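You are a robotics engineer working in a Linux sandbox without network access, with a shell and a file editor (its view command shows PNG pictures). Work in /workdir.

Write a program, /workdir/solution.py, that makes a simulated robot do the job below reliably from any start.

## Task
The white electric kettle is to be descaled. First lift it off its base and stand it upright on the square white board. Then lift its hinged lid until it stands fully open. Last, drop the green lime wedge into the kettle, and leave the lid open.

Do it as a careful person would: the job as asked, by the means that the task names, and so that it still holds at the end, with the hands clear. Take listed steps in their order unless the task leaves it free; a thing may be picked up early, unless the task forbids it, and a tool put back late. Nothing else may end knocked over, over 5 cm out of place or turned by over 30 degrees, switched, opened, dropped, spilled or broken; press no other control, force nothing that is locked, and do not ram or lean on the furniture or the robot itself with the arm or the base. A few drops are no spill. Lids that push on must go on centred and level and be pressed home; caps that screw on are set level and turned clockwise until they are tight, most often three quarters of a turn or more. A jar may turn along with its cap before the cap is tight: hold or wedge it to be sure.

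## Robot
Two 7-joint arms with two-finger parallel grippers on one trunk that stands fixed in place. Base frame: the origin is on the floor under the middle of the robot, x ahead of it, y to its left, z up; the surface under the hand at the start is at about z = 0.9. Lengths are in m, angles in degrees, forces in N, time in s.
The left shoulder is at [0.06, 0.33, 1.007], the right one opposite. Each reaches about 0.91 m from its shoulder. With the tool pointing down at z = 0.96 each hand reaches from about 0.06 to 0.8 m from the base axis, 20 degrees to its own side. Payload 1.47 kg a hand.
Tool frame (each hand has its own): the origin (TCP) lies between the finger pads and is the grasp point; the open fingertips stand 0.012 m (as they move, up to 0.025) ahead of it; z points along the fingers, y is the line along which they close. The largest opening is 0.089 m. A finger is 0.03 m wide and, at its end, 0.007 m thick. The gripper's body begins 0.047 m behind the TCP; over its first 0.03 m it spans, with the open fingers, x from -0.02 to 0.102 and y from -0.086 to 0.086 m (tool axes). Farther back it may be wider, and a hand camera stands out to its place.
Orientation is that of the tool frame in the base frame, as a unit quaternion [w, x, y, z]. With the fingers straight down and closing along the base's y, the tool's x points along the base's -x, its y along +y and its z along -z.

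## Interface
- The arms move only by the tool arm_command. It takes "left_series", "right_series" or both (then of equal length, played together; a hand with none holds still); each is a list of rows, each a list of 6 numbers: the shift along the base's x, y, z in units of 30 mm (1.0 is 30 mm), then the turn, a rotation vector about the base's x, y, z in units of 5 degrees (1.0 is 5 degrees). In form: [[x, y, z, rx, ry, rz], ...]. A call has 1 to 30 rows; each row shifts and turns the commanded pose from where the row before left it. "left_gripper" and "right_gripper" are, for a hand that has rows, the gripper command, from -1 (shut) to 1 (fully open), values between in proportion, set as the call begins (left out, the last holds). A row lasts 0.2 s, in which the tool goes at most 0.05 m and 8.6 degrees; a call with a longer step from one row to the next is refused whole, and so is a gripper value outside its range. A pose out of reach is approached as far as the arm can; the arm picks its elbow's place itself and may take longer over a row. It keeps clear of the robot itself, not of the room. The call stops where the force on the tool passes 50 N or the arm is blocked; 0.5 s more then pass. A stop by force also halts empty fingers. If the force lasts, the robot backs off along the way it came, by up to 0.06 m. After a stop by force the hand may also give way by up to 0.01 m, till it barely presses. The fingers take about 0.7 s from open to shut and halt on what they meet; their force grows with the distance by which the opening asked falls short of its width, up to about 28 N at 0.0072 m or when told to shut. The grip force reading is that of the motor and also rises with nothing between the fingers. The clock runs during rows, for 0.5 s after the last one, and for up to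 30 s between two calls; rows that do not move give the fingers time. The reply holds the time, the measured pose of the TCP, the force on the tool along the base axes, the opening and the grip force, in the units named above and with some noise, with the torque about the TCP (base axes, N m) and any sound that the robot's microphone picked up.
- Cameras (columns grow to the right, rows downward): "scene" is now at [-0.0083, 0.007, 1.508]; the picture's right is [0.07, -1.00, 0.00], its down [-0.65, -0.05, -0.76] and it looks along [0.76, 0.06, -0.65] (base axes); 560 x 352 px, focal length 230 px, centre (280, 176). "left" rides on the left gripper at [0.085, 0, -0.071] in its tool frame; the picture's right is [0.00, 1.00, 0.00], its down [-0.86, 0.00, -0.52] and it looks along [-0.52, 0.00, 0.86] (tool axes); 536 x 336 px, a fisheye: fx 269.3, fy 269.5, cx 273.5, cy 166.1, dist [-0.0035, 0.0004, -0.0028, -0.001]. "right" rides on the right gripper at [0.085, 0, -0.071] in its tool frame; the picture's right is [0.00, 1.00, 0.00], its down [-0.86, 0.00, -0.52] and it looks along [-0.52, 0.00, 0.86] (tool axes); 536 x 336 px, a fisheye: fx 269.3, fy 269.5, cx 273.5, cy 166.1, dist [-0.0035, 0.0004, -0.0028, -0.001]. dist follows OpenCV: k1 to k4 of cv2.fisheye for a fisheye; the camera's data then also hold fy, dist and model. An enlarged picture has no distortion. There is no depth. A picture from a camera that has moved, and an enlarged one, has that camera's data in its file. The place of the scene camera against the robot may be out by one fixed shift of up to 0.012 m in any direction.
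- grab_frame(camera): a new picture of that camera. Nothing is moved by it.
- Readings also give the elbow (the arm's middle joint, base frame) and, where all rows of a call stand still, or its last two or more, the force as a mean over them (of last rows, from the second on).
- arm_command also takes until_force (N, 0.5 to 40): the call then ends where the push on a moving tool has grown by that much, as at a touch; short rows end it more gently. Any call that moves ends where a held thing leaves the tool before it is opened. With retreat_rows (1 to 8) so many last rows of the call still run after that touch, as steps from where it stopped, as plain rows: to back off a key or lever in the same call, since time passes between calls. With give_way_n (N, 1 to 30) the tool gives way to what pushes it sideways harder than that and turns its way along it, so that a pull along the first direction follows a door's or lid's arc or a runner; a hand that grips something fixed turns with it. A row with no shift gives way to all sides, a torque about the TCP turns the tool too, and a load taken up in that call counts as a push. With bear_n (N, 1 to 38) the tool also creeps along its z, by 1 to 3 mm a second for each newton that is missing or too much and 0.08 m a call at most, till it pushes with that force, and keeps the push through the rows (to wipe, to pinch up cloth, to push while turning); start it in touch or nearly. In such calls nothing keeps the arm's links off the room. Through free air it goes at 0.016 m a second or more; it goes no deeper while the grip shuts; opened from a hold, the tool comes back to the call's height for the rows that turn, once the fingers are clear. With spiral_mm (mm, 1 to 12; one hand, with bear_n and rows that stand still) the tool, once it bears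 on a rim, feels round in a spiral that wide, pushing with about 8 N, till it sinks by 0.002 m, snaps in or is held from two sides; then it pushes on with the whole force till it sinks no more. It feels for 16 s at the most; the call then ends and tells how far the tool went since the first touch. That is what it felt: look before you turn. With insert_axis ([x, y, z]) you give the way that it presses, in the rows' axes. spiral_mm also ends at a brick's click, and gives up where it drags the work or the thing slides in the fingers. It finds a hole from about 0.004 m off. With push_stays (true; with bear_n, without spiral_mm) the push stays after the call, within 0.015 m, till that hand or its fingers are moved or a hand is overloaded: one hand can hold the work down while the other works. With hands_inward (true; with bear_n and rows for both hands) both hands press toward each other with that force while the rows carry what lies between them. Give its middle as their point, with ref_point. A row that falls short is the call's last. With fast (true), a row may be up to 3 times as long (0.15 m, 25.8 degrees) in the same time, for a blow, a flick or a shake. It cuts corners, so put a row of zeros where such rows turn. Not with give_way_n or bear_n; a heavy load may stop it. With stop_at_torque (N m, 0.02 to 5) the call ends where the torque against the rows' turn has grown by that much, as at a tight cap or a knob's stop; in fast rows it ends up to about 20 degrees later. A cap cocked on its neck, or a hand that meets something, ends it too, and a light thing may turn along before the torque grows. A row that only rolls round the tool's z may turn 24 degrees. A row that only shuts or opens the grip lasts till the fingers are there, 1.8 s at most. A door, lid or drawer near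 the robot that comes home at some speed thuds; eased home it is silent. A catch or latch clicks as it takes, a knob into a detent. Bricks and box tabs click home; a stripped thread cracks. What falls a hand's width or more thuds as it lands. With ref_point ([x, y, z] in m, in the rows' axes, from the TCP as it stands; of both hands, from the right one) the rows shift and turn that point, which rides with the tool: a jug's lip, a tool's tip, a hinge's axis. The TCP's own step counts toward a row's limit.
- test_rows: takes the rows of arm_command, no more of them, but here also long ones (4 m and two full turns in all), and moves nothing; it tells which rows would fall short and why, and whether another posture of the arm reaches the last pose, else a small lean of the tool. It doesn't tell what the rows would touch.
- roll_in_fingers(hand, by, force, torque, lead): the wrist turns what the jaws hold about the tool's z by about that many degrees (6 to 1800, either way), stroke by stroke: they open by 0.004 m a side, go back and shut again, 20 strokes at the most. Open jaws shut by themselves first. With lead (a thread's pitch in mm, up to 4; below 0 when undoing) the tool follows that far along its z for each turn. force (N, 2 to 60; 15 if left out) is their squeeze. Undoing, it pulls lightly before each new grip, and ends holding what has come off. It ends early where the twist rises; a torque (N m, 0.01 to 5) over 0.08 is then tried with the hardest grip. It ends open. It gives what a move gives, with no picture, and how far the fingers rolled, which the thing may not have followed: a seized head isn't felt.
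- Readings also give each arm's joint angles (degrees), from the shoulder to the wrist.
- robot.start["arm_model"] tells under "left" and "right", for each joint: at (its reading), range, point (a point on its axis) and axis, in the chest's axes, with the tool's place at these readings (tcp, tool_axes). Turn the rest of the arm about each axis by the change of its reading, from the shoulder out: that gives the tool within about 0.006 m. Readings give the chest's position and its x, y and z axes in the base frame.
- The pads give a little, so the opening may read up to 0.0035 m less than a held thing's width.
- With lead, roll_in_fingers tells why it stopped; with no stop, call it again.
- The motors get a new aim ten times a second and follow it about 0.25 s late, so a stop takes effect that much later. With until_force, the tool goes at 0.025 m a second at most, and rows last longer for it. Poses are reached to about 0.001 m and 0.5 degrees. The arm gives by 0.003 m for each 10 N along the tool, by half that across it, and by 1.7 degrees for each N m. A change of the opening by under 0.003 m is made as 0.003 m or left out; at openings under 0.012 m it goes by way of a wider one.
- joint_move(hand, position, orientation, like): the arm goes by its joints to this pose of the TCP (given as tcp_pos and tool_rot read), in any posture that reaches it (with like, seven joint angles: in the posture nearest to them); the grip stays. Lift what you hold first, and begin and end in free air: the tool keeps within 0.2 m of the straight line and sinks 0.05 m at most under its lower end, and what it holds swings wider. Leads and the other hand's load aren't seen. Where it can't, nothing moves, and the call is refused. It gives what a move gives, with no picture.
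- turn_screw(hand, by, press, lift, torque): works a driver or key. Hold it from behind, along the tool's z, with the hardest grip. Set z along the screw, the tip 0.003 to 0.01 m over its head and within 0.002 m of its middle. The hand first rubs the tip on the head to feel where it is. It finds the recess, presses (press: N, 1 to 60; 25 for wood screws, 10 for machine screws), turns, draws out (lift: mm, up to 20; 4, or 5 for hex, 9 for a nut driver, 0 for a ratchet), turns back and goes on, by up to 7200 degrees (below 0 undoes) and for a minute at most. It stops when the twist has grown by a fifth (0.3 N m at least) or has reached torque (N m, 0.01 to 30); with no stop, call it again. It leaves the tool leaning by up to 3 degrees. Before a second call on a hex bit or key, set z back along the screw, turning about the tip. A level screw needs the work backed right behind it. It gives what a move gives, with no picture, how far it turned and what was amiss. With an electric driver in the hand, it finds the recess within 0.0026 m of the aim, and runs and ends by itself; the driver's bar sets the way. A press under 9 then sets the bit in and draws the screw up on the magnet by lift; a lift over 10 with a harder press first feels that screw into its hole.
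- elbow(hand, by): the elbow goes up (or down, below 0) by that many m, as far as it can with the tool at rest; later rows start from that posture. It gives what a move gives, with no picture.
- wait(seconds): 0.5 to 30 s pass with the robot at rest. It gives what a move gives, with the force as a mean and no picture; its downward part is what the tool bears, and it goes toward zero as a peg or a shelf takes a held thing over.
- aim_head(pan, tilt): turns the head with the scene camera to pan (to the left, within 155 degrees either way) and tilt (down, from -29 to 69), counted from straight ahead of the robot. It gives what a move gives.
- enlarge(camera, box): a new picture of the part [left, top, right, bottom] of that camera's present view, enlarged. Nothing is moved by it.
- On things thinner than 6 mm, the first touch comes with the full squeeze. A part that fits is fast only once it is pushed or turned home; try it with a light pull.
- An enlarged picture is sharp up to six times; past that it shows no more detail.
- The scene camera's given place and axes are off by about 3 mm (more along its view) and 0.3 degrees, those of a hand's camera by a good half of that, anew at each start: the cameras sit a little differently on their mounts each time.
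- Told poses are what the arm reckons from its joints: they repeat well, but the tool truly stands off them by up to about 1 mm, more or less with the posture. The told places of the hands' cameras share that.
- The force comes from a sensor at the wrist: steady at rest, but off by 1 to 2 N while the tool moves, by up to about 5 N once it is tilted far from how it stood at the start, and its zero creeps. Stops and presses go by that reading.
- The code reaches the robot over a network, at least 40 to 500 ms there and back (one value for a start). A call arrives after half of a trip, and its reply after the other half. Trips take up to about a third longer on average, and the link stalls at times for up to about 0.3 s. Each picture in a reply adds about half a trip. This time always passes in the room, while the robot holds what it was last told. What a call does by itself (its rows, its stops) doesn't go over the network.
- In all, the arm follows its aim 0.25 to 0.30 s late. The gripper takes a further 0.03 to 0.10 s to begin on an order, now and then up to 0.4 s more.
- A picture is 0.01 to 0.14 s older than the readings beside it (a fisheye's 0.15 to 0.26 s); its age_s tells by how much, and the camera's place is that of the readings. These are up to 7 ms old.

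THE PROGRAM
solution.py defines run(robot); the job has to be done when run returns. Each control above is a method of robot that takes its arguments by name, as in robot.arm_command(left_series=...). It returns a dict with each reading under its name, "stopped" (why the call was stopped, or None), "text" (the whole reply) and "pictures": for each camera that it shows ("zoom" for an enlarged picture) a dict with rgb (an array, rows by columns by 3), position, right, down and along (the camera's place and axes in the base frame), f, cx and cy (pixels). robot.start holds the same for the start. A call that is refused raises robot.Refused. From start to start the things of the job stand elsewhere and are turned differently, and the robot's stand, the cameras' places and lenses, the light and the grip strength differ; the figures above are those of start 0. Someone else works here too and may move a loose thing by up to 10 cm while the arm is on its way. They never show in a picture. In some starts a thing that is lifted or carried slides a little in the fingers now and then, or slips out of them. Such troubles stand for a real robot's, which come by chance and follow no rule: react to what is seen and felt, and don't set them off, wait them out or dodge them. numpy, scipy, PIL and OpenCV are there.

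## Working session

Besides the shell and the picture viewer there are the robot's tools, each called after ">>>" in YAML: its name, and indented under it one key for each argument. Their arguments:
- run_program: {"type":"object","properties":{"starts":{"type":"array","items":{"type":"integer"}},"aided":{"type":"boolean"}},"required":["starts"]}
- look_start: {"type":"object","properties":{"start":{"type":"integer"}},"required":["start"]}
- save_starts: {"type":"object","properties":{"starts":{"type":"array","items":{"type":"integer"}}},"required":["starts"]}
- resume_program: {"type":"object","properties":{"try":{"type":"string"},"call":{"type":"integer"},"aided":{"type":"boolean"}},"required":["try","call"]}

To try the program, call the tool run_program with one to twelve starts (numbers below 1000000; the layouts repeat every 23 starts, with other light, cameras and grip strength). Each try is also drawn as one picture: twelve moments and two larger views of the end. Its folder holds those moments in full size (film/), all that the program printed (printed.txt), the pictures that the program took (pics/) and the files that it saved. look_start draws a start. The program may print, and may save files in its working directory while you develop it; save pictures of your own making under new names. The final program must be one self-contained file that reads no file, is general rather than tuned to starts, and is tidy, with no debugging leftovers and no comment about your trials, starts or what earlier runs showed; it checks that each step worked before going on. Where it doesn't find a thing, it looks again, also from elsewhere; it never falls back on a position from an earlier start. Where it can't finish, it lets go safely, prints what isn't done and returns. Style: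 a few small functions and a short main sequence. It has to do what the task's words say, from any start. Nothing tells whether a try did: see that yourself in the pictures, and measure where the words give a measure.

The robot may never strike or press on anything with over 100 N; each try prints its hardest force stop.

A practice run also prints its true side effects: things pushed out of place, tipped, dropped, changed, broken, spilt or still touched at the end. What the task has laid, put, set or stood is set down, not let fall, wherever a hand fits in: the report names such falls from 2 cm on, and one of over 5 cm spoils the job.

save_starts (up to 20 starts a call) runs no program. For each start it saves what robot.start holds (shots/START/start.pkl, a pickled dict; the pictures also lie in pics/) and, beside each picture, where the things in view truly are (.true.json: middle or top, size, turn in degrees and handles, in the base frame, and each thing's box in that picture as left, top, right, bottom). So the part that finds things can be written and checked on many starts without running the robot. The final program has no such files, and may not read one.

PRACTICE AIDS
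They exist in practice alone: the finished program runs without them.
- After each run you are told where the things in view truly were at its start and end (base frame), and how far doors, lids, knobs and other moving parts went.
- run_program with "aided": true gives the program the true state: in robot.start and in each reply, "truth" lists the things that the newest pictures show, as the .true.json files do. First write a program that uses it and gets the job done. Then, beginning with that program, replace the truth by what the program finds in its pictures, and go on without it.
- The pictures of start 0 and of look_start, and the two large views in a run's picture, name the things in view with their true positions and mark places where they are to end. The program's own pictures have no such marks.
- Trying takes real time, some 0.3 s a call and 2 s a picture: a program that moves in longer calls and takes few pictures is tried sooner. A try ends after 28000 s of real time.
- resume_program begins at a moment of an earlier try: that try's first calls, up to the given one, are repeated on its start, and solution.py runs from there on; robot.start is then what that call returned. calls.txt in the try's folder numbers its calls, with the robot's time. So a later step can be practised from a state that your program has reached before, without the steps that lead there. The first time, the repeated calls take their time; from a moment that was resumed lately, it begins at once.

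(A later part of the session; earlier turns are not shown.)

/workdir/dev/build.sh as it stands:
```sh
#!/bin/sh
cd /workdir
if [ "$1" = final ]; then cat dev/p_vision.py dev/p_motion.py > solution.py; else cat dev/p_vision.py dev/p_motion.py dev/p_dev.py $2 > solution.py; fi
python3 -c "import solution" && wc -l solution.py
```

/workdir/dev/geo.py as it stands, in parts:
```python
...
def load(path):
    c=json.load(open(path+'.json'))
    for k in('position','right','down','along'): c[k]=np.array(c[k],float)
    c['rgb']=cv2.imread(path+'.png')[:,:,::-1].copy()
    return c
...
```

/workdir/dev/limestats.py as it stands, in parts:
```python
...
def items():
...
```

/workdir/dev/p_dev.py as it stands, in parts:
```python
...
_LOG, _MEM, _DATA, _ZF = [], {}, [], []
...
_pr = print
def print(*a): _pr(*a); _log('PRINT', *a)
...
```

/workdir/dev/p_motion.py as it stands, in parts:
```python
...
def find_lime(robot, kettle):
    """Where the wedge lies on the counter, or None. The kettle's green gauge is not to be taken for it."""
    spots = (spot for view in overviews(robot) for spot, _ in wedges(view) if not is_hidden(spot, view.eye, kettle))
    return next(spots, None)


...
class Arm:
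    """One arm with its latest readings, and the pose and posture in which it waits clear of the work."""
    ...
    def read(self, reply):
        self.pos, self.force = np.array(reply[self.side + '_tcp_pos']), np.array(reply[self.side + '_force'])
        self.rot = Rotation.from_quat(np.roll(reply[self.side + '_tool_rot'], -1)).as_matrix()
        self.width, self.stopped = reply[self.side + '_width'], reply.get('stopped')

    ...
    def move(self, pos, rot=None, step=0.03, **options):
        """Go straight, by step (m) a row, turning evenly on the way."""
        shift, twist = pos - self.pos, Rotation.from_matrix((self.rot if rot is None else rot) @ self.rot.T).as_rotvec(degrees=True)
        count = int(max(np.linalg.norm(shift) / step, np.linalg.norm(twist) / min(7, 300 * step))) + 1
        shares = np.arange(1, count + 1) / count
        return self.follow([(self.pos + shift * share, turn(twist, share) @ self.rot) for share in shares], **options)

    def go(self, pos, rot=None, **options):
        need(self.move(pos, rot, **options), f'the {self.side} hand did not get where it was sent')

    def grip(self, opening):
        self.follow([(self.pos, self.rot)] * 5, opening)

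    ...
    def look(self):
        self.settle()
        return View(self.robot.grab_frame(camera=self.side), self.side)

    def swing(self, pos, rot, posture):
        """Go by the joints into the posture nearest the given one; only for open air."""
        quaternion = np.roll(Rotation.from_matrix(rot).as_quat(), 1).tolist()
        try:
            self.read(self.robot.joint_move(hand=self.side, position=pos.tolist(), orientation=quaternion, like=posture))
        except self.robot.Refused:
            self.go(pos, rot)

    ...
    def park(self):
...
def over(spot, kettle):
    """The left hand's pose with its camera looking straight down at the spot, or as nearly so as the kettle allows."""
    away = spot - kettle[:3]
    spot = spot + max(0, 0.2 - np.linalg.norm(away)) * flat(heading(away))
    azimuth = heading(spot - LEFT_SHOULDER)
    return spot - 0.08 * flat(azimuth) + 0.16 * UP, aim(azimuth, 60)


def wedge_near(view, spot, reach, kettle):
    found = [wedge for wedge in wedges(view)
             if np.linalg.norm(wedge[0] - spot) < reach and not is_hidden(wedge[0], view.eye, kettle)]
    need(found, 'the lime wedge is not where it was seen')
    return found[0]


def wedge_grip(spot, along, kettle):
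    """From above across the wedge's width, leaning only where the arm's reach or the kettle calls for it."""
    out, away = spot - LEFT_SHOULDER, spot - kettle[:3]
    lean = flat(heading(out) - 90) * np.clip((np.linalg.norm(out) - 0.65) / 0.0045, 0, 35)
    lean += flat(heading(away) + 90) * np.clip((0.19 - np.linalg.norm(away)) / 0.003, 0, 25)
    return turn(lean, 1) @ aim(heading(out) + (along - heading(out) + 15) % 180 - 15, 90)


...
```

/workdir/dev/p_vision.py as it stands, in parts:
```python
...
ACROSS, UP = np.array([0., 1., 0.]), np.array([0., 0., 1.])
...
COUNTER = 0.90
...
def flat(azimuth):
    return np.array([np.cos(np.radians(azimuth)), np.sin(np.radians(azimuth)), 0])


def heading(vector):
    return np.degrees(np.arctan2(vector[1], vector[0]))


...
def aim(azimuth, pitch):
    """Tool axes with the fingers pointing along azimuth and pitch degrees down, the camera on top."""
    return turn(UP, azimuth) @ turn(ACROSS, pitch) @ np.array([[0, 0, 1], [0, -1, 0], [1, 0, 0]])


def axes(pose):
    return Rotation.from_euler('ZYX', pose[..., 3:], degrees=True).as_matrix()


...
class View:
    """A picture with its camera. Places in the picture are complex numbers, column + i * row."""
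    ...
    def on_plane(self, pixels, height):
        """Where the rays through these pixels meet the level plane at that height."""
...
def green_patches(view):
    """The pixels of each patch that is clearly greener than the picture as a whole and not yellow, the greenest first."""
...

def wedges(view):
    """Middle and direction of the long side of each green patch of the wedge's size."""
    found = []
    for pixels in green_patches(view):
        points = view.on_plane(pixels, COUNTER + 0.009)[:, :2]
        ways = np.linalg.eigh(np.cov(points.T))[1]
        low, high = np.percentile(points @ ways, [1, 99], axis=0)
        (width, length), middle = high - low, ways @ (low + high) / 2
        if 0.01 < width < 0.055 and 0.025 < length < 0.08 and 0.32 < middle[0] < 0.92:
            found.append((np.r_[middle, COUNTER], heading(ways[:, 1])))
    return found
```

```bash
cd /workdir; f(){ n=$(grep -n "$2" runs/014_start$1/log.txt | head -1 | cut -d: -f1); echo "== $1"; sed -n "$n,+$3p" runs/014_start$1/log.txt | grep -v "park\|  pic\|let_go \[\|refind_board\|is_on_b\|find_board" | sed 's/<move_kettle//; s/<drop_lime//; s/the force on the tool changed.*/FORCE/' | cut -c1-$4; }; f 3 "FAULT k" 42 175; f 5 "FAULT k" 22 175;  f 2 "FAULT l" 34 260 | tail -9
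```

```text
== 3
FAULT kettle slips
r 49.3 grip<carry [ 0.8146 -0.3924  1.1025] F [-1.6 -2.6 -2.6] w 0.0368 2.1 q [-24  28  27  82 -62  30  64]  
r 51.3 grip<carry [ 0.8143 -0.3916  1.0973] F [ 0.  -1.2 -4.3] w 0.0235 25.5 q [-23  28  27  82 -62  32  63]  
   TRUE electric kettle [0.854, -0.318, 1.017] -> [0.872, -0.341, 1.037] -148.0 21
r 56.8 move<carry<carry [ 0.4744 -0.3788  1.1   ] F [ 0.  -2.3 -2.6] w 0.0229 26.5 q [-13 -45   8 156 -32  19  46]  
   TRUE electric kettle [0.872, -0.341, 1.037] -> [0.539, -0.354, 1.025] -168.0 25
   fit [  0.5239  -0.2882   0.9721 247.2647   4.2623  -6.423 ] 0.25 step [ 0.6 -8.1 12.8  4.8  4.3 -6.4] err [-4.6 36.8 44.6 55.7 22.  11.5]
PRINT Setback: the kettle is not where it was seen
   TRUE electric kettle [0.539, -0.354, 1.025] -> [0.458, -0.349, 0.999] 175.0 0
   find_kettle (array([  0.4754,  -0.3497,   0.9094, 174.0056,   0.0517,  -0.4896]), 0, False) [-7.9  1.9  9.4 -0.7  0.1 -0.6] 
r 88.8 move<lift_kettle [ 0.3874 -0.2009  1.1811] F [0.8 0.5 0.3] w 0.0887 0.1 q [-62 -70  59 105   7  95  61]  
   fit [  0.4827  -0.3523   0.902  174.6188   0.1767   0.2702] 0.49 step [ 7.3 -2.7 -7.3  0.6  0.1  0.8] err [-0.6 -0.7  2.  -0.1  0.2  0.1]
r 92.5 move<lift_kettle [ 0.3863 -0.2433  1.1129] F [0.7 1.6 0.3] w 0.0481 0.1 q [-69 -74  65 110   9  98  71]  
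   fit [  0.4823  -0.3514   0.9022 174.6692   0.1803   0.1218] 0.46 step [-0.4  0.9  0.1  0.1  0.  -0.1] err [-1.1  0.2  2.2 -0.   0.2 -0. ]
r 95.1 move<lift_kettle [ 0.3815 -0.2913  1.0787] F [0.6 1.7 0.4] w 0.0481 0.0 q [-66 -76  66 123  11  89  70]  
   fit [  0.4816  -0.3518   0.9012 174.6338   0.0381   0.1969] 0.33 step [-0.6 -0.4 -1.  -0.  -0.1  0.1] err [-1.7 -0.2  1.2 -0.   0.   0.1]
r 99.9 move<lift_kettle [ 0.3769 -0.3382  1.0475] F [0.3 1.7 0.4] w 0.0481 0.1 q [-65 -76  67 133  12  80  69] stopped in row 7 (right hand): FORCE
r 102.0 grip<lift_kettle [ 0.3768 -0.3388  1.047 ] F [-1.1  2.8  0.1] w 0.0229 26.3 q [-66 -76  67 132  11  81  68]  
r 104.2 move<lift_kettle [ 0.3763 -0.3388  1.0871] F [  0.7   1.5 -10.9] w 0.0229 25.7 q [-66 -75  62 129   8  82  67]  
r 105.0 move<lift_kettle [ 0.3762 -0.3391  1.087 ] F [  0.6   1.4 -11.1] w 0.0229 26.4 q [-66 -75  62 129   8  82  67]  
r 106.1 move<carry<carry [ 0.3769 -0.3236  1.0868] F [  0.6   1.4 -11.1] w 0.0229 25.8 q [-66 -75  63 127   9  85  68]  
   TRUE electric kettle [0.458, -0.349, 0.999] -> [0.459, -0.333, 1.043] 175.0 3
   fit [  0.4914  -0.3349   0.9462 176.2922   1.6576  -1.6771] 0.25 step [ 9.1  1.5  4.   1.6  1.7 -1.7] err [ 2.4 -0.9  0.9  1.5 -1.  -0.7]
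PRINT Setback: the kettle is not where it was seen
== 5
FAULT kettle slips
r 56.5 grip<carry [ 0.4268 -0.3189  1.0754] F [-1.4 -0.9 -2.9] w 0.0356 0.4 q [ -9 -59  17 166 -20  22  37]  
r 58.4 grip<carry [ 0.4271 -0.3199  1.0712] F [-0.7  0.2 -4.6] w 0.0265 26.9 q [-10 -59  18 166 -21  22  37]  
   TRUE electric kettle [0.463, -0.307, 1.056] -> [0.457, -0.251, 1.011] -111.0 7
r 61.8 move<carry<carry [ 0.4431 -0.1391  1.0686] F [-1.1 -0.4 -4.9] w 0.0255 27.2 q [  2 -44  28 158 -19  12  36]  
   TRUE electric kettle [0.457, -0.251, 1.011] -> [0.446, -0.063, 1.01] -88.0 5
   TRUE pineapple board [0.43, -0.03, 0.906] -> [0.39, 0.109, 0.906] -78.0 0
   fit [  0.4404  -0.0389   0.9173 -88.272   -3.5757  -2.6869] 0.52 step [  8.7  -7.8 -12.7  -3.3  -3.6  -2.7] err [ 0.8  5.2  7.5 -0.   0.1  0.7]
r 64.7 move<carry<carry [ 0.4356 -0.1482  1.082 ] F [-0.8  1.8 -9.7] w 0.0252 26.8 q [  4 -48  24 162 -18   8  36]  
r 68.3 move<carry<carry [ 0.3941 -0.0005  1.0767] F [ -1.2   0.9 -11.2] w 0.0252 26.7 q [ -2 -44  50 149 -14  14  54]  
   TRUE electric kettle [0.446, -0.063, 1.01] -> [0.385, 0.08, 1.026] -80.0 5
   fit [  0.379    0.1048   0.9319 -79.4441   0.8077  -2.6598] 0.48 step [-13.2  -4.8   1.9   5.6   0.8  -2.7] err [ 5.9 -1.9  3.9  0.7 -0.8  1.5]
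r 70.9 move<carry<carry [0.3872 0.0014 1.0799] F [ -1.3   0.5 -10.8] w 0.0252 26.8 q [ -3 -47  52 150 -14  14  55]  
r 71.9 move<carry<carry [0.3892 0.0062 1.0762] F [ -1.3   1.5 -11. ] w 0.0239 26.5 q [ -7 -48  58 146 -13  19  60]  
   TRUE electric kettle [0.385, 0.08, 1.026] -> [0.396, 0.088, 1.024] -89.0 4
   fit [  0.3899   0.1163   0.9312 -88.5355   1.0075  -3.6549] 0.54 step [-2.2  6.4  1.2 -3.5  1.  -3.7] err [ 1.6  1.1  5.4  0.4 -0.1  0.5]
l 214.7 move<pick_lime<pick_lime [0.3408 0.2042 1.0598] F [ 0.1 -1.5 -0.3] w 0.0888 0.0 q [ 16 -61   6 157   9  54  -7]  
l 216.7 move<pick_lime<pick_lime [0.413  0.1161 0.9617] F [-0.3 -1.2 -0.6] w 0.0464 0.1 q [ 17 -16   4 138  28  53   8]  
   wedge_near (array([0.4173, 0.0964, 0.9   ]), -178.16180329895923)  
l 218.7 move<pick_lime<pick_lime [0.4132 0.1111 0.9483] F [-0.3 -1.3 -0.9] w 0.0464 0.0 q [ 18 -15   5 139  28  50   7]  
l 220.9 move<pick_lime<pick_lime [0.4125 0.1046 0.9325] F [-0.4 -1.5 -0.3] w 0.0464 0.1 q [ 18 -13   6 140  30  47   7] stopped in row 8 (left hand): FORCE
l 221.7 move<pick_lime<pick_lime [0.4126 0.1048 0.9347] F [-0.2 -1.1 -0.9] w 0.0464 0.0 q [ 18 -13   6 140  30  48   7]  
l 223.7 grip<pick_lime<pick_lime [0.4134 0.105  0.9369] F [-0.5 -1.   2.9] w 0.0125 24.8 q [ 18 -14   5 140  30  48   6]  
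l 224.7 move<pick_lime<pick_lime [0.4126 0.1178 0.965 ] F [-0.3 -1.3 -1.1] w 0.0 20.0 q [ 17 -17   4 138  28  53   7] stopped in row 3 (left hand): the held thing left the tool; the commanded pose is now the measured one 
PRINT Setback: the left hand did not get where it was sent
```

```bash
cd /workdir && grep -B4 -m1 "PRINT" runs/014_start5/log.txt | cut -c1-330; echo; grep -B7 -m1 "TRUE pine" runs/013_start12/log.txt | cut -c1-130;  grep "  pic\|TRUE pine" runs/013_start12/log.txt | grep -B2 -m1 "TRUE pine"; cat > dev/x_grip.py <<'E'

def _job(robot):
    hand = Arm(robot, 'left', np.array([0.30, 0.32, 1.28]), aim(-65, 18), [-34, -44, -16, 128, 62, 112, -92])
    hand.park()
    kettle = np.array([0.8, -0.3, 0.9, -90, 0, 0])
    spot = find_lime(robot, kettle); home = np.array([0.56, 0.36, 0.9])
    hand.swing(np.array([0.46, 0.33, 1.14]), aim(0, 60), [0, -38, 0, 136, 0, 52, 0])
    for variant in ['across 42', 'ends 42', 'across 90', 'ends 90'] * 2:
        hand.go(*over(spot, kettle), opening=0.089)
        spot, along = wedge_near(hand.look(), spot, 0.35, kettle)
        hand.go(*over(spot, kettle))
        spot, along = wedge_near(hand.look(), spot, 0.25, kettle)
        rot = wedge_grip(spot, along + (90 if 'ends' in variant else 0), kettle)
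        hand.go(spot + 0.011 * UP - 0.04 * rot[:, 2], rot, opening=0.074 if 'ends' in variant else 0.046)
        hand.move(spot + 0.011 * UP + 0.002 * rot[:, 2], step=0.003, until_force=2.5)
        hand.move(hand.pos + (0.003 if 'ends' in variant else 0.002) * UP)
        hand.grip(0)
        w = [hand.width]; t0 = dict(_MEM['lime wedge']); low = hand.pos; R = aim(0, int(variant[-2:]))
        hand.move(low + 0.04 * UP)
        for d in ([0, 0, 0.07], [0, -0.1, 0.07], [0, 0.15, 0.07], [0, -0.1, 0.07], [0, 0.15, 0.07], [0, -0.1, 0.07], [0, 0, 0.07]):
            hand.move(home + d, R, step=0.025); w.append(hand.width)
            if hand.width < 0.005: break
        hand.look(); t1 = _MEM['lime wedge']; rel = (np.array(t1['centre']) - hand.pos) @ hand.rot - (np.array(t0['centre']) - low) @ rot
        _pr(variant, np.round([x * 1000 for x in w], 1), 'shift', (rel * 1000).round(), 'tilt', t0['tilt'], t1['tilt'])
        spot = np.array(t1['centre']) * [1, 1, 0] + COUNTER * UP
        if hand.width > 0.005:
            hand.move(home + 0.05 * UP, aim(0, 90)); hand.move(home + 0.02 * UP, step=0.004, until_force=3); hand.grip(hand.width + 0.02); spot = home
        hand.move(hand.pos + 0.05 * UP)
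E
dev/build.sh dev dev/x_grip.py
```

```text
   is_on_board True  [(0.63, 271), (0.63, 271), (0.62, 271), (0.48, 175), (0.47, 219), (0.47, 175), (0.46, 175)]
   find_kettle (array([  0.3978,   0.1213,   0.912 , 271.3631,   0.    ,   0.    ]), 0, True) [-0.9  8.4 -0.1  0.9 -0.2  0. ] 
r 106.1 move<open_lid [ 0.3498 -0.4795  1.2399] F [-1.1 -0.2  0.8] w 0.0889 0.2 q [-17 -57 -10 133   3  60 -17]  
r 112.0 move<open_lid [0.3958 0.1159 1.2006] F [-0.4 -0.3  0.4] w 0.0317 0.0 q [ 42  42  56  22 -43 123  61]  ['right hand out of reach, approached as far as the arm can: row 21 (row 21: the arm is stretched; short by 0.004 m and 0.']
PRINT Setback: the right hand did not get where it was sent

l 280.6 move [0.3814 0.167  0.9841] F [ 0.  -0.6  0.3] w 0.0504 2.7 q [  7 -23  18 136   8  66  21]  
l 282.2 move [0.3807 0.0859 0.9834] F [-0.4 -0.5  0.3] w 0.0504 2.4 q [  9 -15  26 128   7  65  32]  
l 283.9 move [0.381  0.167  0.9844] F [ 0.  -0.3  0.6] w 0.0504 2.8 q [  7 -23  18 136   8  66  21]  
l 285.1 move [0.4214 0.2072 0.9833] F [-0.2 -0.4  0.2] w 0.0501 2.1 q [  4 -18  14 132   5  66  16]  
l 286.5 move [0.3802 0.1666 1.0241] F [-0.2 -0.1  0.2] w 0.0501 2.5 q [  7 -24  17 130   7  73  21]  
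l 288.0 move [0.3805 0.0867 0.9847] F [ 0.6 -0.5  0.6] w 0.0484 0.0 q [  9 -15  26 128   7  66  32] stopped in row 5 (left hand): 
l 289.6 move [0.381  0.1673 0.9532] F [ 0.1 -0.5  0.1] w 0.0484 0.0 q [  7 -22  18 140   8  61  21]  
   TRUE pineapple board [0.43, -0.03, 0.906] -> [0.466, -0.09, 0.906] -87.0 0
  pic 22 left _job
  pic 23 left _job
   TRUE pineapple board [0.43, -0.03, 0.906] -> [0.466, -0.09, 0.906] -87.0 0
686 solution.py
```

>>> run_program:
  starts: [24,12,27,13]
  aided: true

```text
start 24: the program ran to its end; ended at 384 s after 199 calls; force stops 0; side effects: none; picture: runs/015_start24/film.png
truly, at the start (base frame, m): electric kettle middle [0.804, -0.318, 1.017], turned -117.0 degrees; pineapple board middle [0.43, -0.03, 0.906], turned -90.0 degrees; kettle lid middle [0.815, -0.299, 1.116], turned to -0.0 degrees (shut 0.0, open 85.0); lime wedge middle [0.493, 0.392, 0.911], turned 176.0 degrees; urn spigot middle [0.585, 0.006, 1.08], turned to 0.0 degrees (shut 0.0, open 60.0); urn lid middle [0.715, -0.095, 1.285], turned -128.0 degrees
truly, at the end (base frame, m): electric kettle middle [0.804, -0.318, 1.017], turned -117.0 degrees; pineapple board middle [0.43, -0.03, 0.906], turned -90.0 degrees; kettle lid middle [0.815, -0.299, 1.116], turned to -0.0 degrees (shut 0.0, open 85.0); lime wedge middle [0.559, 0.36, 0.911], turned -91.0 degrees; urn spigot middle [0.585, 0.006, 1.08], turned to 0.0 degrees (shut 0.0, open 60.0)
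truly, parts that move: kettle lid turns from 0 (shut) to 85 (open) degrees: -0 at the start, -0 to -0 on the way, -0 at the end; urn spigot turns from 0 (shut) to 60 (open) degrees: 0 at the start, 0 to 0 on the way, 0 at the end; urn switch turns from -12 (shut) to 12 (open) degrees: -12 at the start, -12 to -12 on the way, -12 at the end
across 42 [22.4 22.4 22.4 22.4 22.4 22.4 22.4 22.4] shift [ 0. -1. -1.] tilt 0 47
ends 42 [47.9 47.9 47.9 47.9 47.9 47.9 47.9 47.9] shift [ 0. -1.  0.] tilt 0 48
across 90 [21.6 21.6 20.7 20.7 20.4 20.4 20.4 20.4] shift [-0.  0.  1.] tilt 0 6
ends 90 [47.9 47.9 47.9 47.6 47.3 47.3 47.3 47.3] shift [ 0. -2.  2.] tilt 0 4
across 42 [21.9 21.9 21.9 21.9 21.9 21.6 21.6 21.6] shift [ 1. -4.  0.] tilt 0 48
ends 42 [47.9 47.9 47.9 47.9 47.6 47.6 47.6 47.6] shift [ 0. -1. -0.] tilt 0 45
across 90 [21.6 21.6 21.6 21.3 21.3 21.3 14.8 14.8] shift [0. 1. 9.] tilt 0 5
ends 90 [47.9 47.9 47.9 47.9 47.9 47.3 47.3 47.3] shift [-0. -0.  1.] tilt 0 7

start 12: the program ran to its end; ended at 339 s after 199 calls; force stops 0; side effects: none; picture: runs/015_start12/film.png
truly, at the start (base frame, m): electric kettle middle [0.804, -0.318, 1.017], turned -117.0 degrees; pineapple board middle [0.43, -0.03, 0.906], turned -90.0 degrees; kettle lid middle [0.815, -0.299, 1.116], turned to -0.0 degrees (shut 0.0, open 85.0); lime wedge middle [0.387, 0.171, 0.911], turned -93.0 degrees; urn spigot middle [0.585, 0.006, 1.08], turned to 0.0 degrees (shut 0.0, open 60.0); urn lid middle [0.715, -0.095, 1.285], turned -128.0 degrees
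truly, at the end (base frame, m): electric kettle middle [0.804, -0.318, 1.017], turned -117.0 degrees; pineapple board middle [0.43, -0.03, 0.906], turned -90.0 degrees; kettle lid middle [0.815, -0.299, 1.116], turned to -0.0 degrees (shut 0.0, open 85.0); lime wedge middle [0.561, 0.359, 0.911], turned -91.0 degrees; urn spigot middle [0.585, 0.006, 1.08], turned to 0.0 degrees (shut 0.0, open 60.0)
truly, parts that move: kettle lid turns from 0 (shut) to 85 (open) degrees: -0 at the start, -0 to -0 on the way, -0 at the end; urn spigot turns from 0 (shut) to 60 (open) degrees: 0 at the start, 0 to 0 on the way, 0 at the end; urn switch turns from -12 (shut) to 12 (open) degrees: -12 at the start, -12 to -12 on the way, -12 at the end
across 42 [22.  22.  22.  21.6 21.2 21.2 17.9 17.9] shift [-1. -0.  5.] tilt 0 48
ends 42 [48.4 48.4 48.4 48.4 48.  48.  48.  48. ] shift [ 1.  1. -0.] tilt 0 44
across 90 [21.6 21.6 21.6 21.6 21.6 21.6 21.2 21.2] shift [ 1.  2. -1.] tilt 0 2
ends 90 [48.4 48.4 48.4 48.4 48.4 48.4 48.4 47.6] shift [2. 3. 1.] tilt 0 4
across 42 [22.  22.  22.  22.  22.  22.4 21.6 21.2] shift [0. 1. 1.] tilt 0 48
ends 42 [48.4 48.4 48.4 48.4 48.4 48.4 48.4 48.4] shift [ 0.  0. -0.] tilt 0 48
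across 90 [21.2 21.2 21.2 21.2 21.2 20.8 20.8 20.8] shift [ 1.  1. -0.] tilt 0 4
ends 90 [48.4 48.4 48.4 48.4 48.4 48.4 48.4 48.4] shift [0. 2. 0.] tilt 0 0

start 27: the program ran to its end; ended at 355 s after 194 calls; force stops 0; side effects: none; picture: runs/015_start27/film.png
truly, at the start (base frame, m): electric kettle middle [0.804, -0.318, 1.017], turned -117.0 degrees; pineapple board middle [0.43, -0.03, 0.906], turned -90.0 degrees; kettle lid middle [0.815, -0.299, 1.116], turned to -0.0 degrees (shut 0.0, open 85.0); lime wedge middle [0.487, 0.333, 0.911], turned -146.0 degrees; urn spigot middle [0.585, 0.006, 1.08], turned to 0.0 degrees (shut 0.0, open 60.0); urn lid middle [0.715, -0.095, 1.285], turned -128.0 degrees
truly, at the end (base frame, m): electric kettle middle [0.804, -0.318, 1.017], turned -117.0 degrees; pineapple board middle [0.43, -0.03, 0.906], turned -90.0 degrees; kettle lid middle [0.815, -0.299, 1.116], turned to -0.0 degrees (shut 0.0, open 85.0); lime wedge middle [0.556, 0.36, 0.906], turned -92.0 degrees; urn spigot middle [0.585, 0.006, 1.08], turned to 0.0 degrees (shut 0.0, open 60.0)
truly, parts that move: kettle lid turns from 0 (shut) to 85 (open) degrees: -0 at the start, -0 to -0 on the way, -0 at the end; urn spigot turns from 0 (shut) to 60 (open) degrees: 0 at the start, 0 to 0 on the way, 0 at the end; urn switch turns from -12 (shut) to 12 (open) degrees: -12 at the start, -12 to -12 on the way, -12 at the end
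across 42 [22.4 22.4 22.4 22.4 22.4 22.4 21.6 21.6] shift [ 1. -2.  0.] tilt 0 49
ends 42 [48. 48. 48. 48. 48. 48. 48. 48.] shift [ 0. -0.  1.] tilt 0 48
across 90 [22.1 22.1 22.1 22.1 22.1 22.1 21.1 21.1] shift [1. 1. 1.] tilt 0 3
ends 90 [48.  48.  48.  48.  48.  47.7 47.7 47.7] shift [1. 1. 0.] tilt 0 3
across 42 [21.1 20.8 20.8 21.1 21.1 20.3 20.3 20.8] shift [ 2. -2.  1.] tilt 0 49
ends 42 [48.  47.7 47.2 46.7 46.7  0. ] shift [-8. 43. 72.] tilt 0 118
across 90 [21.6 21.1 21.1 20.8 20.8 20.  16.  16. ] shift [-1. -3.  7.] tilt 118 113
ends 90 [48.  48.  48.  48.  48.  48.  48.  47.7] shift [1. 0. 1.] tilt 118 118

start 13: the program ran to its end; ended at 332 s after 199 calls; force stops 0; side effects: none; picture: runs/015_start13/film.png
truly, at the start (base frame, m): electric kettle middle [0.804, -0.318, 1.017], turned -117.0 degrees; pineapple board middle [0.43, -0.03, 0.906], turned -90.0 degrees; kettle lid middle [0.815, -0.299, 1.116], turned to -0.0 degrees (shut 0.0, open 85.0); lime wedge middle [0.527, 0.188, 0.911], turned -83.0 degrees; urn spigot middle [0.585, 0.006, 1.08], turned to 0.0 degrees (shut 0.0, open 60.0); urn lid middle [0.715, -0.095, 1.285], turned -128.0 degrees
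truly, at the end (base frame, m): electric kettle middle [0.804, -0.318, 1.017], turned -117.0 degrees; pineapple board middle [0.43, -0.03, 0.906], turned -90.0 degrees; kettle lid middle [0.815, -0.299, 1.116], turned to -0.0 degrees (shut 0.0, open 85.0); lime wedge middle [0.559, 0.361, 0.911], turned -87.0 degrees; urn spigot middle [0.585, 0.006, 1.08], turned to 0.0 degrees (shut 0.0, open 60.0)
truly, parts that move: kettle lid turns from 0 (shut) to 85 (open) degrees: -0 at the start, -0 to -0 on the way, -0 at the end; urn spigot turns from 0 (shut) to 60 (open) degrees: 0 at the start, 0 to 0 on the way, 0 at the end; urn switch turns from -12 (shut) to 12 (open) degrees: -12 at the start, -12 to -12 on the way, -12 at the end
across 42 [21.2 20.8 20.8 15.6 15.6 15.6 15.6 15.6] shift [-1. -3.  7.] tilt 0 48
ends 42 [48.  47.6 47.6 47.2 46.8 46.8 46.4 46.4] shift [-0.  1.  3.] tilt 0 45
across 90 [21.6 21.6 21.6 21.6 16.  16.  16.  16. ] shift [-0.  0.  7.] tilt 0 6
ends 90 [47.2 46.8 46.8 46.8 46.8 46.8 46.8 46.8] shift [-0.  1.  0.] tilt 0 0
across 42 [20.4 20.4 20.  20.  20.  20.  20.  20. ] shift [-1. -2.  0.] tilt 0 48
ends 42 [46.8 46.8 46.8 46.8 46.8 46.8 46.8 46.8] shift [-0.  2.  0.] tilt 0 48
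across 90 [20.4 20.  20.  20.  20.  13.6 13.6 13.6] shift [-1.  0.  9.] tilt 0 6
ends 90 [46.8 46.8 46.8 46.8 46.  45.6 45.6 45.6] shift [-2.  1.  3.] tilt 0 7
```

```bash
cd /workdir && grep -h -B2 "^l .* grip \[" runs/015_start24/log.txt runs/015_start12/log.txt| grep -B2 " w 0.04[78]\| w 0.021" | grep "^l" | sed 's/ q \[.*\] stop.*/ STOP/; s/ q \[.*//' | head -18; python3 - <<'E'
v=open('/workdir/dev/p_vision.py').read()
old=v[v.index('def wedges'):]
v=v.replace(old,'''def wedges(view):
    """For each green patch of the wedge's size, the spot midway between its two tips and their direction."""
    found = []
    for pixels in green_patches(view):
        points = view.on_plane(pixels, COUNTER + 0.006)[:, :2]
        spans = points @ np.linalg.eigh(np.cov(points.T))[1]
        low, high = np.percentile(spans, [1, 99], axis=0)
        first, last = points[spans[:, 1] <= low[1]].mean(0), points[spans[:, 1] >= high[1]].mean(0)
        (width, length), middle = high - low, (first + last) / 2
        if 0.01 < width < 0.055 and 0.025 < length < 0.08 and 0.32 < middle[0] < 0.92:
            found.append((np.r_[middle, COUNTER], heading(last - first)))
    return found
''')
open('/workdir/dev/p_vision.py','w').write(v)
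E
cat > dev/t_lime.py <<'E'
import pickle,glob,numpy as np,cv2
exec(open('dev/p_vision.py').read()+open('dev/p_motion.py').read())
np.set_printoptions(precision=1,suppress=True,linewidth=200)
View.find_edges=lambda s:None
R={}
for f in sorted(glob.glob('runs/01[1245]*/data.pkl')):
    for i,(t,cam,c,T) in enumerate(pickle.load(open(f,'rb'))):
        L=T.get('lime wedge')
        if t not in('pick_lime','_job') or not L or L['centre'][2]>0.915: continue
        v=View({'pictures':{cam:c}},cam); C=np.array(L['centre']); W=[w for w in wedges(v) if np.linalg.norm(w[0]-C)<0.05]
        key=('down' if v.axes[2][2]<-0.97 else 'oblique','flat' if L['tilt']<10 else 'rind')
        if not W: print('none',f,i); continue
        s,a=W[0]; d=s-C; R.setdefault(key,[]).append([1e3*d@flat(L['yaw']),1e3*d@flat(L['yaw']+90),(a-L['yaw']+90)%180-90])
for k,r in R.items(): print(k,len(r),'\n',np.percentile(r,[0,10,50,90,100],axis=0).T)
E
python3 dev/t_lime.py
```

```text
l 70.2 move [0.5601 0.3618 0.9176] F [-0.1  0.   0.5] w 0.074 0.5 STOP
l 71.3 move [0.5612 0.3616 0.9208] F [ 0.  -0.1 -0.4] w 0.074 0.1
l 73.5 grip [0.5607 0.3619 0.9231] F [-2.7 -1.   5.4] w 0.0479 27.4
l 98.0 move [0.5601 0.36   0.9501] F [-0.3 -0.3 -0.4] w 0.0479 26.6
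l 100.6 move [0.5599 0.3601 0.9234] F [-0.2 -0.3  0.2] w 0.0479 27.1 STOP
l 117.2 move [0.5562 0.3611 0.9235] F [-0.5 -0.2  0.5] w 0.0461 0.0 STOP
l 118.2 move [0.5564 0.3611 0.9256] F [-0.3 -0.1 -0.6] w 0.0464 0.1
l 120.5 grip [0.5565 0.3611 0.9257] F [-0.1 -0.2  0.1] w 0.0216 28.6
l 163.7 move [0.5567 0.3608 0.9175] F [-0.3 -0.4  0.3] w 0.074 0.4 STOP
l 164.8 move [0.5563 0.3607 0.9206] F [-0.3 -0.1 -0.3] w 0.074 0.0
l 167.1 grip [0.5562 0.3606 0.9233] F [-2.4 -0.2  5.3] w 0.0479 27.3
l 190.3 move [0.5595 0.36   0.9495] F [-0.2 -0.1 -0.2] w 0.0473 25.5
l 192.8 move [0.5606 0.3593 0.9262] F [ 0.1 -0.3  0.4] w 0.0473 25.4 STOP
l 209.3 move [0.5568 0.3613 0.9235] F [-0.2 -0.1  0.5] w 0.0461 0.1 STOP
l 210.4 move [0.5567 0.3612 0.9255] F [-0.2 -0.3 -0.4] w 0.0461 0.2
l 212.7 grip [0.5568 0.3612 0.9253] F [-0.2  0.  -0.3] w 0.0219 28.4
l 237.8 move [0.5591 0.3597 0.951 ] F [-0.4  0.2 -0.3] w 0.0213 27.8
l 240.3 move [0.5602 0.3599 0.9266] F [-0.1  0.1  0.3] w 0.0213 27.9 STOP
('down', 'flat') 96 
 [[ -3.5  -1.4   0.2   1.8   2.9]
 [-11.   -9.3  -7.4  -5.9  -5.3]
 [ -2.9  -1.6  -0.1   1.3   3.2]]
('oblique', 'flat') 36 
 [[-3.6 -2.7  0.9  3.4  4.6]
 [-8.8 -8.  -6.3 -3.5 -2.9]
 [-4.8 -4.6  0.9  4.4  6.1]]
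('down', 'rind') 11 
 [[-4.5 -4.5 -3.9  0.9  1. ]
 [-3.3 -3.2 -2.1 11.9 12.2]
 [-2.1 -1.8 -1.1  0.8  1.9]]
('oblique', 'rind') 8 
 [[ 0.2  7.1 10.4 10.6 10.8]
 [-2.1 -2.1 -1.8  2.8 13.3]
 [-0.7 -0.1  1.   1.2  1.2]]
```

```bash
cd /workdir && cat dev/p_vision.py
```

```text
"""Stand the kettle on the board, open its lid and drop the lime wedge into it.

A pose is [x, y, z, yaw, pitch, roll] in metres and degrees. The kettle's own frame has its origin under the
middle of its foot, x toward the handle and z up. Kettle and board are found by laying their outlines on the
edges in the pictures, the lime by its colour.
"""
import itertools

import cv2
import numpy as np
from scipy.spatial.transform import Rotation

ACROSS, UP = np.array([0., 1., 0.]), np.array([0., 0., 1.])
CIRCLE = np.linspace(0, 360, 61)
COUNTER = 0.90
BOARD_HALF, BOARD_THICK = 0.095, 0.012
BODY_HEIGHTS, BODY_RADII = [0.04, 0.1, 0.145, 0.193], [0.067, 0.063, 0.059, 0.0525]
HANDLE = np.array([[0.055, 0, 0.184], [0.085, 0, 0.185], [0.096, 0, 0.178], [0.1025, 0, 0.165],
                   [0.1076, 0, 0.122], [0.096, 0, 0.089], [0.0816, 0, 0.057], [0.068, 0, 0.047]])
HINGE = np.array([0.049, 0, 0.2005])
RIM, LID_TOP, LID_OPEN = 0.193, 0.2005, 85
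LEFT_SHOULDER = np.array([0.06, 0.33, COUNTER])
TRIES = 5


class Setback(Exception):
    """A step went wrong, or what it needs was not seen."""


def need(condition, trouble):
    if not condition:
        raise Setback(trouble)


# ---------------------------------------------------------------- geometry

def flat(azimuth):
    return np.array([np.cos(np.radians(azimuth)), np.sin(np.radians(azimuth)), 0])


def heading(vector):
    return np.degrees(np.arctan2(vector[1], vector[0]))


def turn(axis, angle):
    return Rotation.from_rotvec(np.asarray(axis) * angle, degrees=True).as_matrix()


def aim(azimuth, pitch):
    """Tool axes with the fingers pointing along azimuth and pitch degrees down, the camera on top."""
    return turn(UP, azimuth) @ turn(ACROSS, pitch) @ np.array([[0, 0, 1], [0, -1, 0], [1, 0, 0]])


def axes(pose):
    return Rotation.from_euler('ZYX', pose[..., 3:], degrees=True).as_matrix()


def place(pose, points):
    return pose[:3] + np.asarray(points) @ axes(pose).T


def ring(radius, height, angles=CIRCLE):
    angles = np.radians(angles)
    return np.stack(np.broadcast_arrays(radius * np.cos(angles), radius * np.sin(angles), height), -1)


def rectangle(near, far, half, height):
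    return np.array([[x, y, height] for x, y in ((near, -half), (far, -half), (far, half), (near, half), (near, -half))])


def segments(lines, length):
    """Cut polylines into short pieces: an array of [start, end] pairs."""
    pieces = []
    for line in lines:
        along = np.r_[0, np.cumsum(np.linalg.norm(np.diff(line, axis=0), axis=1))]
        marks = np.linspace(0, along[-1], int(along[-1] / length) + 2)
        points = np.stack([np.interp(marks, along, column) for column in line.T], 1)
        pieces.append(np.stack([points[:-1], points[1:]], 1))
    return np.concatenate(pieces)


# ---------------------------------------------------------------- outlines, seen from an eye in the thing's frame

def body_radius(height):
    return np.interp(height, BODY_HEIGHTS, BODY_RADII)


def with_lid(points, angle):
    return HINGE + (points - HINGE) @ turn(ACROSS, angle).T


def lid_outline(eye, angle):
    eye = with_lid(eye, -angle)
    near = heading(eye) + np.linspace(-90, 90, 31)
    if eye[2] > LID_TOP:
        lines = [ring(0.05, LID_TOP), ring(0.0525, 0.192, near), rectangle(-0.0345, -0.023, 0.015, 0.2125)]
    else:
        lines = [ring(0.05, LID_TOP - 0.002, near), ring(0.0525, 0.191)]
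    return with_lid(segments(lines, 0.004), angle)


def mouth_outline(eye):
    return np.concatenate([segments([ring(0.052, RIM), ring(0.0495, RIM)], 0.004), lid_outline(eye, LID_OPEN)])


def kettle_outline(eye, lid=0):
    height = np.linspace(0.008, RIM, 30)
    radius = body_radius(height)
    graze = (radius - np.gradient(radius, height) * (height - eye[2])) / np.hypot(*eye[:2])
    seen = np.abs(graze) < 1
    lines = [ring(radius[seen], height[seen], heading(eye) + sign * np.degrees(np.arccos(graze[seen])))
             for sign in (1, -1) if seen.sum() > 1]
    side = np.cross(np.gradient(HANDLE, axis=0), HANDLE - eye)
    side *= 0.0115 / np.linalg.norm(side, axis=1, keepdims=True)
    level = 0.1023 + 0.06 * np.cos(np.radians(CIRCLE))
    gauge = ring(body_radius(level) + 0.001, level, -115 + 15 * np.sin(np.radians(CIRCLE)))
    spout = np.array([[-0.049, 0.02, 0.191], [-0.0727, 0, 0.193], [-0.049, -0.02, 0.191]])
    switch = rectangle(0.0905, 0.1175, 0.011, 0.0255)
    lines += [ring(0.0655, 0.004), HANDLE + side, HANDLE - side, gauge, spout, switch]
    lines += [ring(radius[-1], RIM)] if lid else []
    pieces = np.concatenate([segments(lines, 0.005), lid_outline(eye, lid)])
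    middle = pieces.mean(1)[:, None]
    sight = middle + np.linspace(0.004, 0.2, 25)[:, None] * (eye - middle) / np.linalg.norm(eye - middle, axis=2)[..., None]
    x, y, z = np.moveaxis(sight, -1, 0)
    hidden = (np.hypot(x, y) < body_radius(z) - 0.002) & (z > 0) & (z < (RIM if lid else LID_TOP) - 0.001)
    return pieces[~hidden.any(1)]


def board_outline(eye):
    return segments([rectangle(-BOARD_HALF, BOARD_HALF, BOARD_HALF, 0)], 0.008)


# ---------------------------------------------------------------- seeing

class View:
    """A picture with its camera. Places in the picture are complex numbers, column + i * row."""

    def __init__(self, reply, camera):
        picture = reply['pictures'][camera]
        self.camera, self.rgb, self.eye = camera, np.asarray(picture['rgb'], np.uint8), np.array(picture['position'])
        self.axes = np.array([picture['right'], picture['down'], picture['along']])
        self.lens = [*picture['dist'][::-1], 1] if picture.get('model') == 'fisheye' else None
        self.focal, self.centre = picture['f'], picture['cx'] + 1j * picture['cy']
        self.edges, self.softened = self.find_edges(), {}

    def project(self, points):
        x, y, z = np.moveaxis((points - self.eye) @ self.axes.T, -1, 0)
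        if self.lens is None:
            return self.centre + self.focal * (x + 1j * y) / np.maximum(z, 1e-3)
        off = np.hypot(x, y) + 1e-9
        angle = np.arctan2(off, z)
        return self.centre + self.focal * (x + 1j * y) / off * angle * np.polyval(self.lens, np.minimum(angle, 1.3) ** 2)

    def on_plane(self, pixels, height):
        """Where the rays through these pixels meet the level plane at that height."""
        spot = (pixels - self.centre) / self.focal
        if self.lens is not None:
            off = np.abs(spot) + 1e-9
            spot = spot / off * np.tan(off / np.polyval(self.lens, off ** 2))
        rays = np.stack([spot.real, spot.imag, np.ones(spot.shape)], -1) @ self.axes
        return self.eye + rays * (height - self.eye[2]) / np.minimum(rays[..., 2:], -1e-6)

    def find_edges(self):
        """Thin edges, each as its direction's angle doubled, scaled by how well it stands out from the grain."""
        lab = cv2.cvtColor(self.rgb.astype(np.float32) / 255, cv2.COLOR_RGB2Lab) * np.float32([1, 2, 2])
        lab = cv2.GaussianBlur(lab, (0, 0), 1)
        slope = np.sqrt(((cv2.Sobel(lab, -1, 1, 0) + 1j * cv2.Sobel(lab, -1, 0, 1)) ** 2).sum(2))
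        thin = cv2.Canny(np.int16(30 * slope.real), np.int16(30 * slope.imag), 1, 1, L2gradient=True) > 0
        grain = 3.5 * np.percentile(np.abs(slope), 30) + 0.1
        return -slope ** 2 * thin / (np.abs(slope) ** 2 + grain ** 2)

    def match(self, pieces, poses, tolerance):
        """For each pose, how well (0 to 1) the outline lies on edges, within about tolerance (m)."""
        blur = round(max(1, tolerance * self.focal / np.linalg.norm(poses[0, :3] - self.eye)) * 2) / 2
        if blur not in self.softened:
            field = 2.5 * blur * cv2.GaussianBlur(np.dstack([self.edges.real, self.edges.imag]), (0, 0), blur)
            self.softened[blur] = np.float32(field / np.maximum(1, np.linalg.norm(field, axis=2, keepdims=True)))
        ends = self.project(poses[:, None, :3] + pieces.reshape(-1, 3) @ axes(poses).transpose(0, 2, 1))
        middle, way = (ends[:, 1::2] + ends[:, ::2]) / 2, ends[:, 1::2] - ends[:, ::2] + 1e-9
        edge = cv2.remap(self.softened[blur], np.float32(middle.real), np.float32(middle.imag), cv2.INTER_LINEAR)
        return ((edge[..., 0] + 1j * edge[..., 1]) * np.conj(way) / way).real.mean(1)

    def outline(self, shape, pose):
        return shape((self.eye - pose[:3]) @ axes(pose))


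def fit(view, shape, pose, spread):
    """The pose within about spread of the given one that suits the view best, and its match."""
    rng = np.random.default_rng(0)
    start, spread = np.array(pose, float), np.array(spread, float)
    pose, step = start, spread
    for tolerance in np.geomspace(spread[0] / 2, 0.0004, 14):
        tries = pose + step * rng.standard_normal((200, 6))
        tries[0] = pose
        score = view.match(view.outline(shape, pose), tries, tolerance)
        best = np.argsort(0.002 * (((tries - start) / (spread + 1e-9)) ** 2).sum(1) - score)[:16]
        pose, step = tries[best].mean(0), 0.4 * step + 0.6 * tries[best].std(0)
    return pose, score[best].mean()


def search(view, shape, height, yaws, xs=np.arange(0.38, 0.9, 0.1), ys=np.arange(-0.7, 0.71, 0.1)):
    """Try the shape in each square decimetre of the counter; the likeliest pose and its match."""
    shifts = np.array([[x, y, 0, 0, 0, 0] for x, y in itertools.product(np.arange(-3, 4) / 70, repeat=2)])
    found = []
    for x, y, yaw in itertools.product(xs, ys, yaws):
        poses = shifts + [x, y, height, yaw, 0, 0]
        score = view.match(view.outline(shape, poses.mean(0)), poses, 0.006)
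        found.append((score.max(), poses[score.argmax()]))
    found.sort(key=lambda item: -item[0])
    fits = [fit(view, shape, pose, [0.008, 0.008, 0, yaws[1] / 2, 0, 0]) for _, pose in found[:6]]
    return max(fits, key=lambda item: item[1])


def lid_angle(view, kettle):
    """The open mouth looks somewhat like a shut lid, so a match counts for more the higher the angle."""
    def score(angle):
        pieces = view.outline(lambda eye: lid_outline(eye, angle), kettle)
        return view.match(pieces, kettle[None], 0.001)[0] * (60 + angle)
    return max(range(LID_OPEN + 8), key=score)


def green_patches(view):
    """The pixels of each patch that is clearly greener than the picture as a whole and not yellow, the greenest first."""
    logs = np.log(cv2.GaussianBlur(view.rgb.astype(np.float32), (3, 3), 0) + 8)
    over_red, over_blue = (excess - np.median(excess) for excess in (logs[..., 1] - logs[..., 0], logs[..., 1] - logs[..., 2]))
    green = (over_red + over_blue) / 2
    count, labels = cv2.connectedComponents(cv2.medianBlur(np.uint8(green > 0.1), 3))
    patches = sorted((np.nonzero(labels == label) for label in range(1, count)), key=lambda patch: -green[patch].max())
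    return [patch[1] + 1j * patch[0] for patch in patches
            if len(patch[0]) >= 12 and green[patch].max() > 0.16 and over_red[patch].mean() > 0]


def wedges(view):
    """For each green patch of the wedge's size, the spot midway between its two tips and their direction."""
    found = []
    for pixels in green_patches(view):
        points = view.on_plane(pixels, COUNTER + 0.006)[:, :2]
        spans = points @ np.linalg.eigh(np.cov(points.T))[1]
        low, high = np.percentile(spans, [1, 99], axis=0)
        first, last = points[spans[:, 1] <= low[1]].mean(0), points[spans[:, 1] >= high[1]].mean(0)
        (width, length), middle = high - low, (first + last) / 2
        if 0.01 < width < 0.055 and 0.025 < length < 0.08 and 0.32 < middle[0] < 0.92:
            found.append((np.r_[middle, COUNTER], heading(last - first)))
    return found
```

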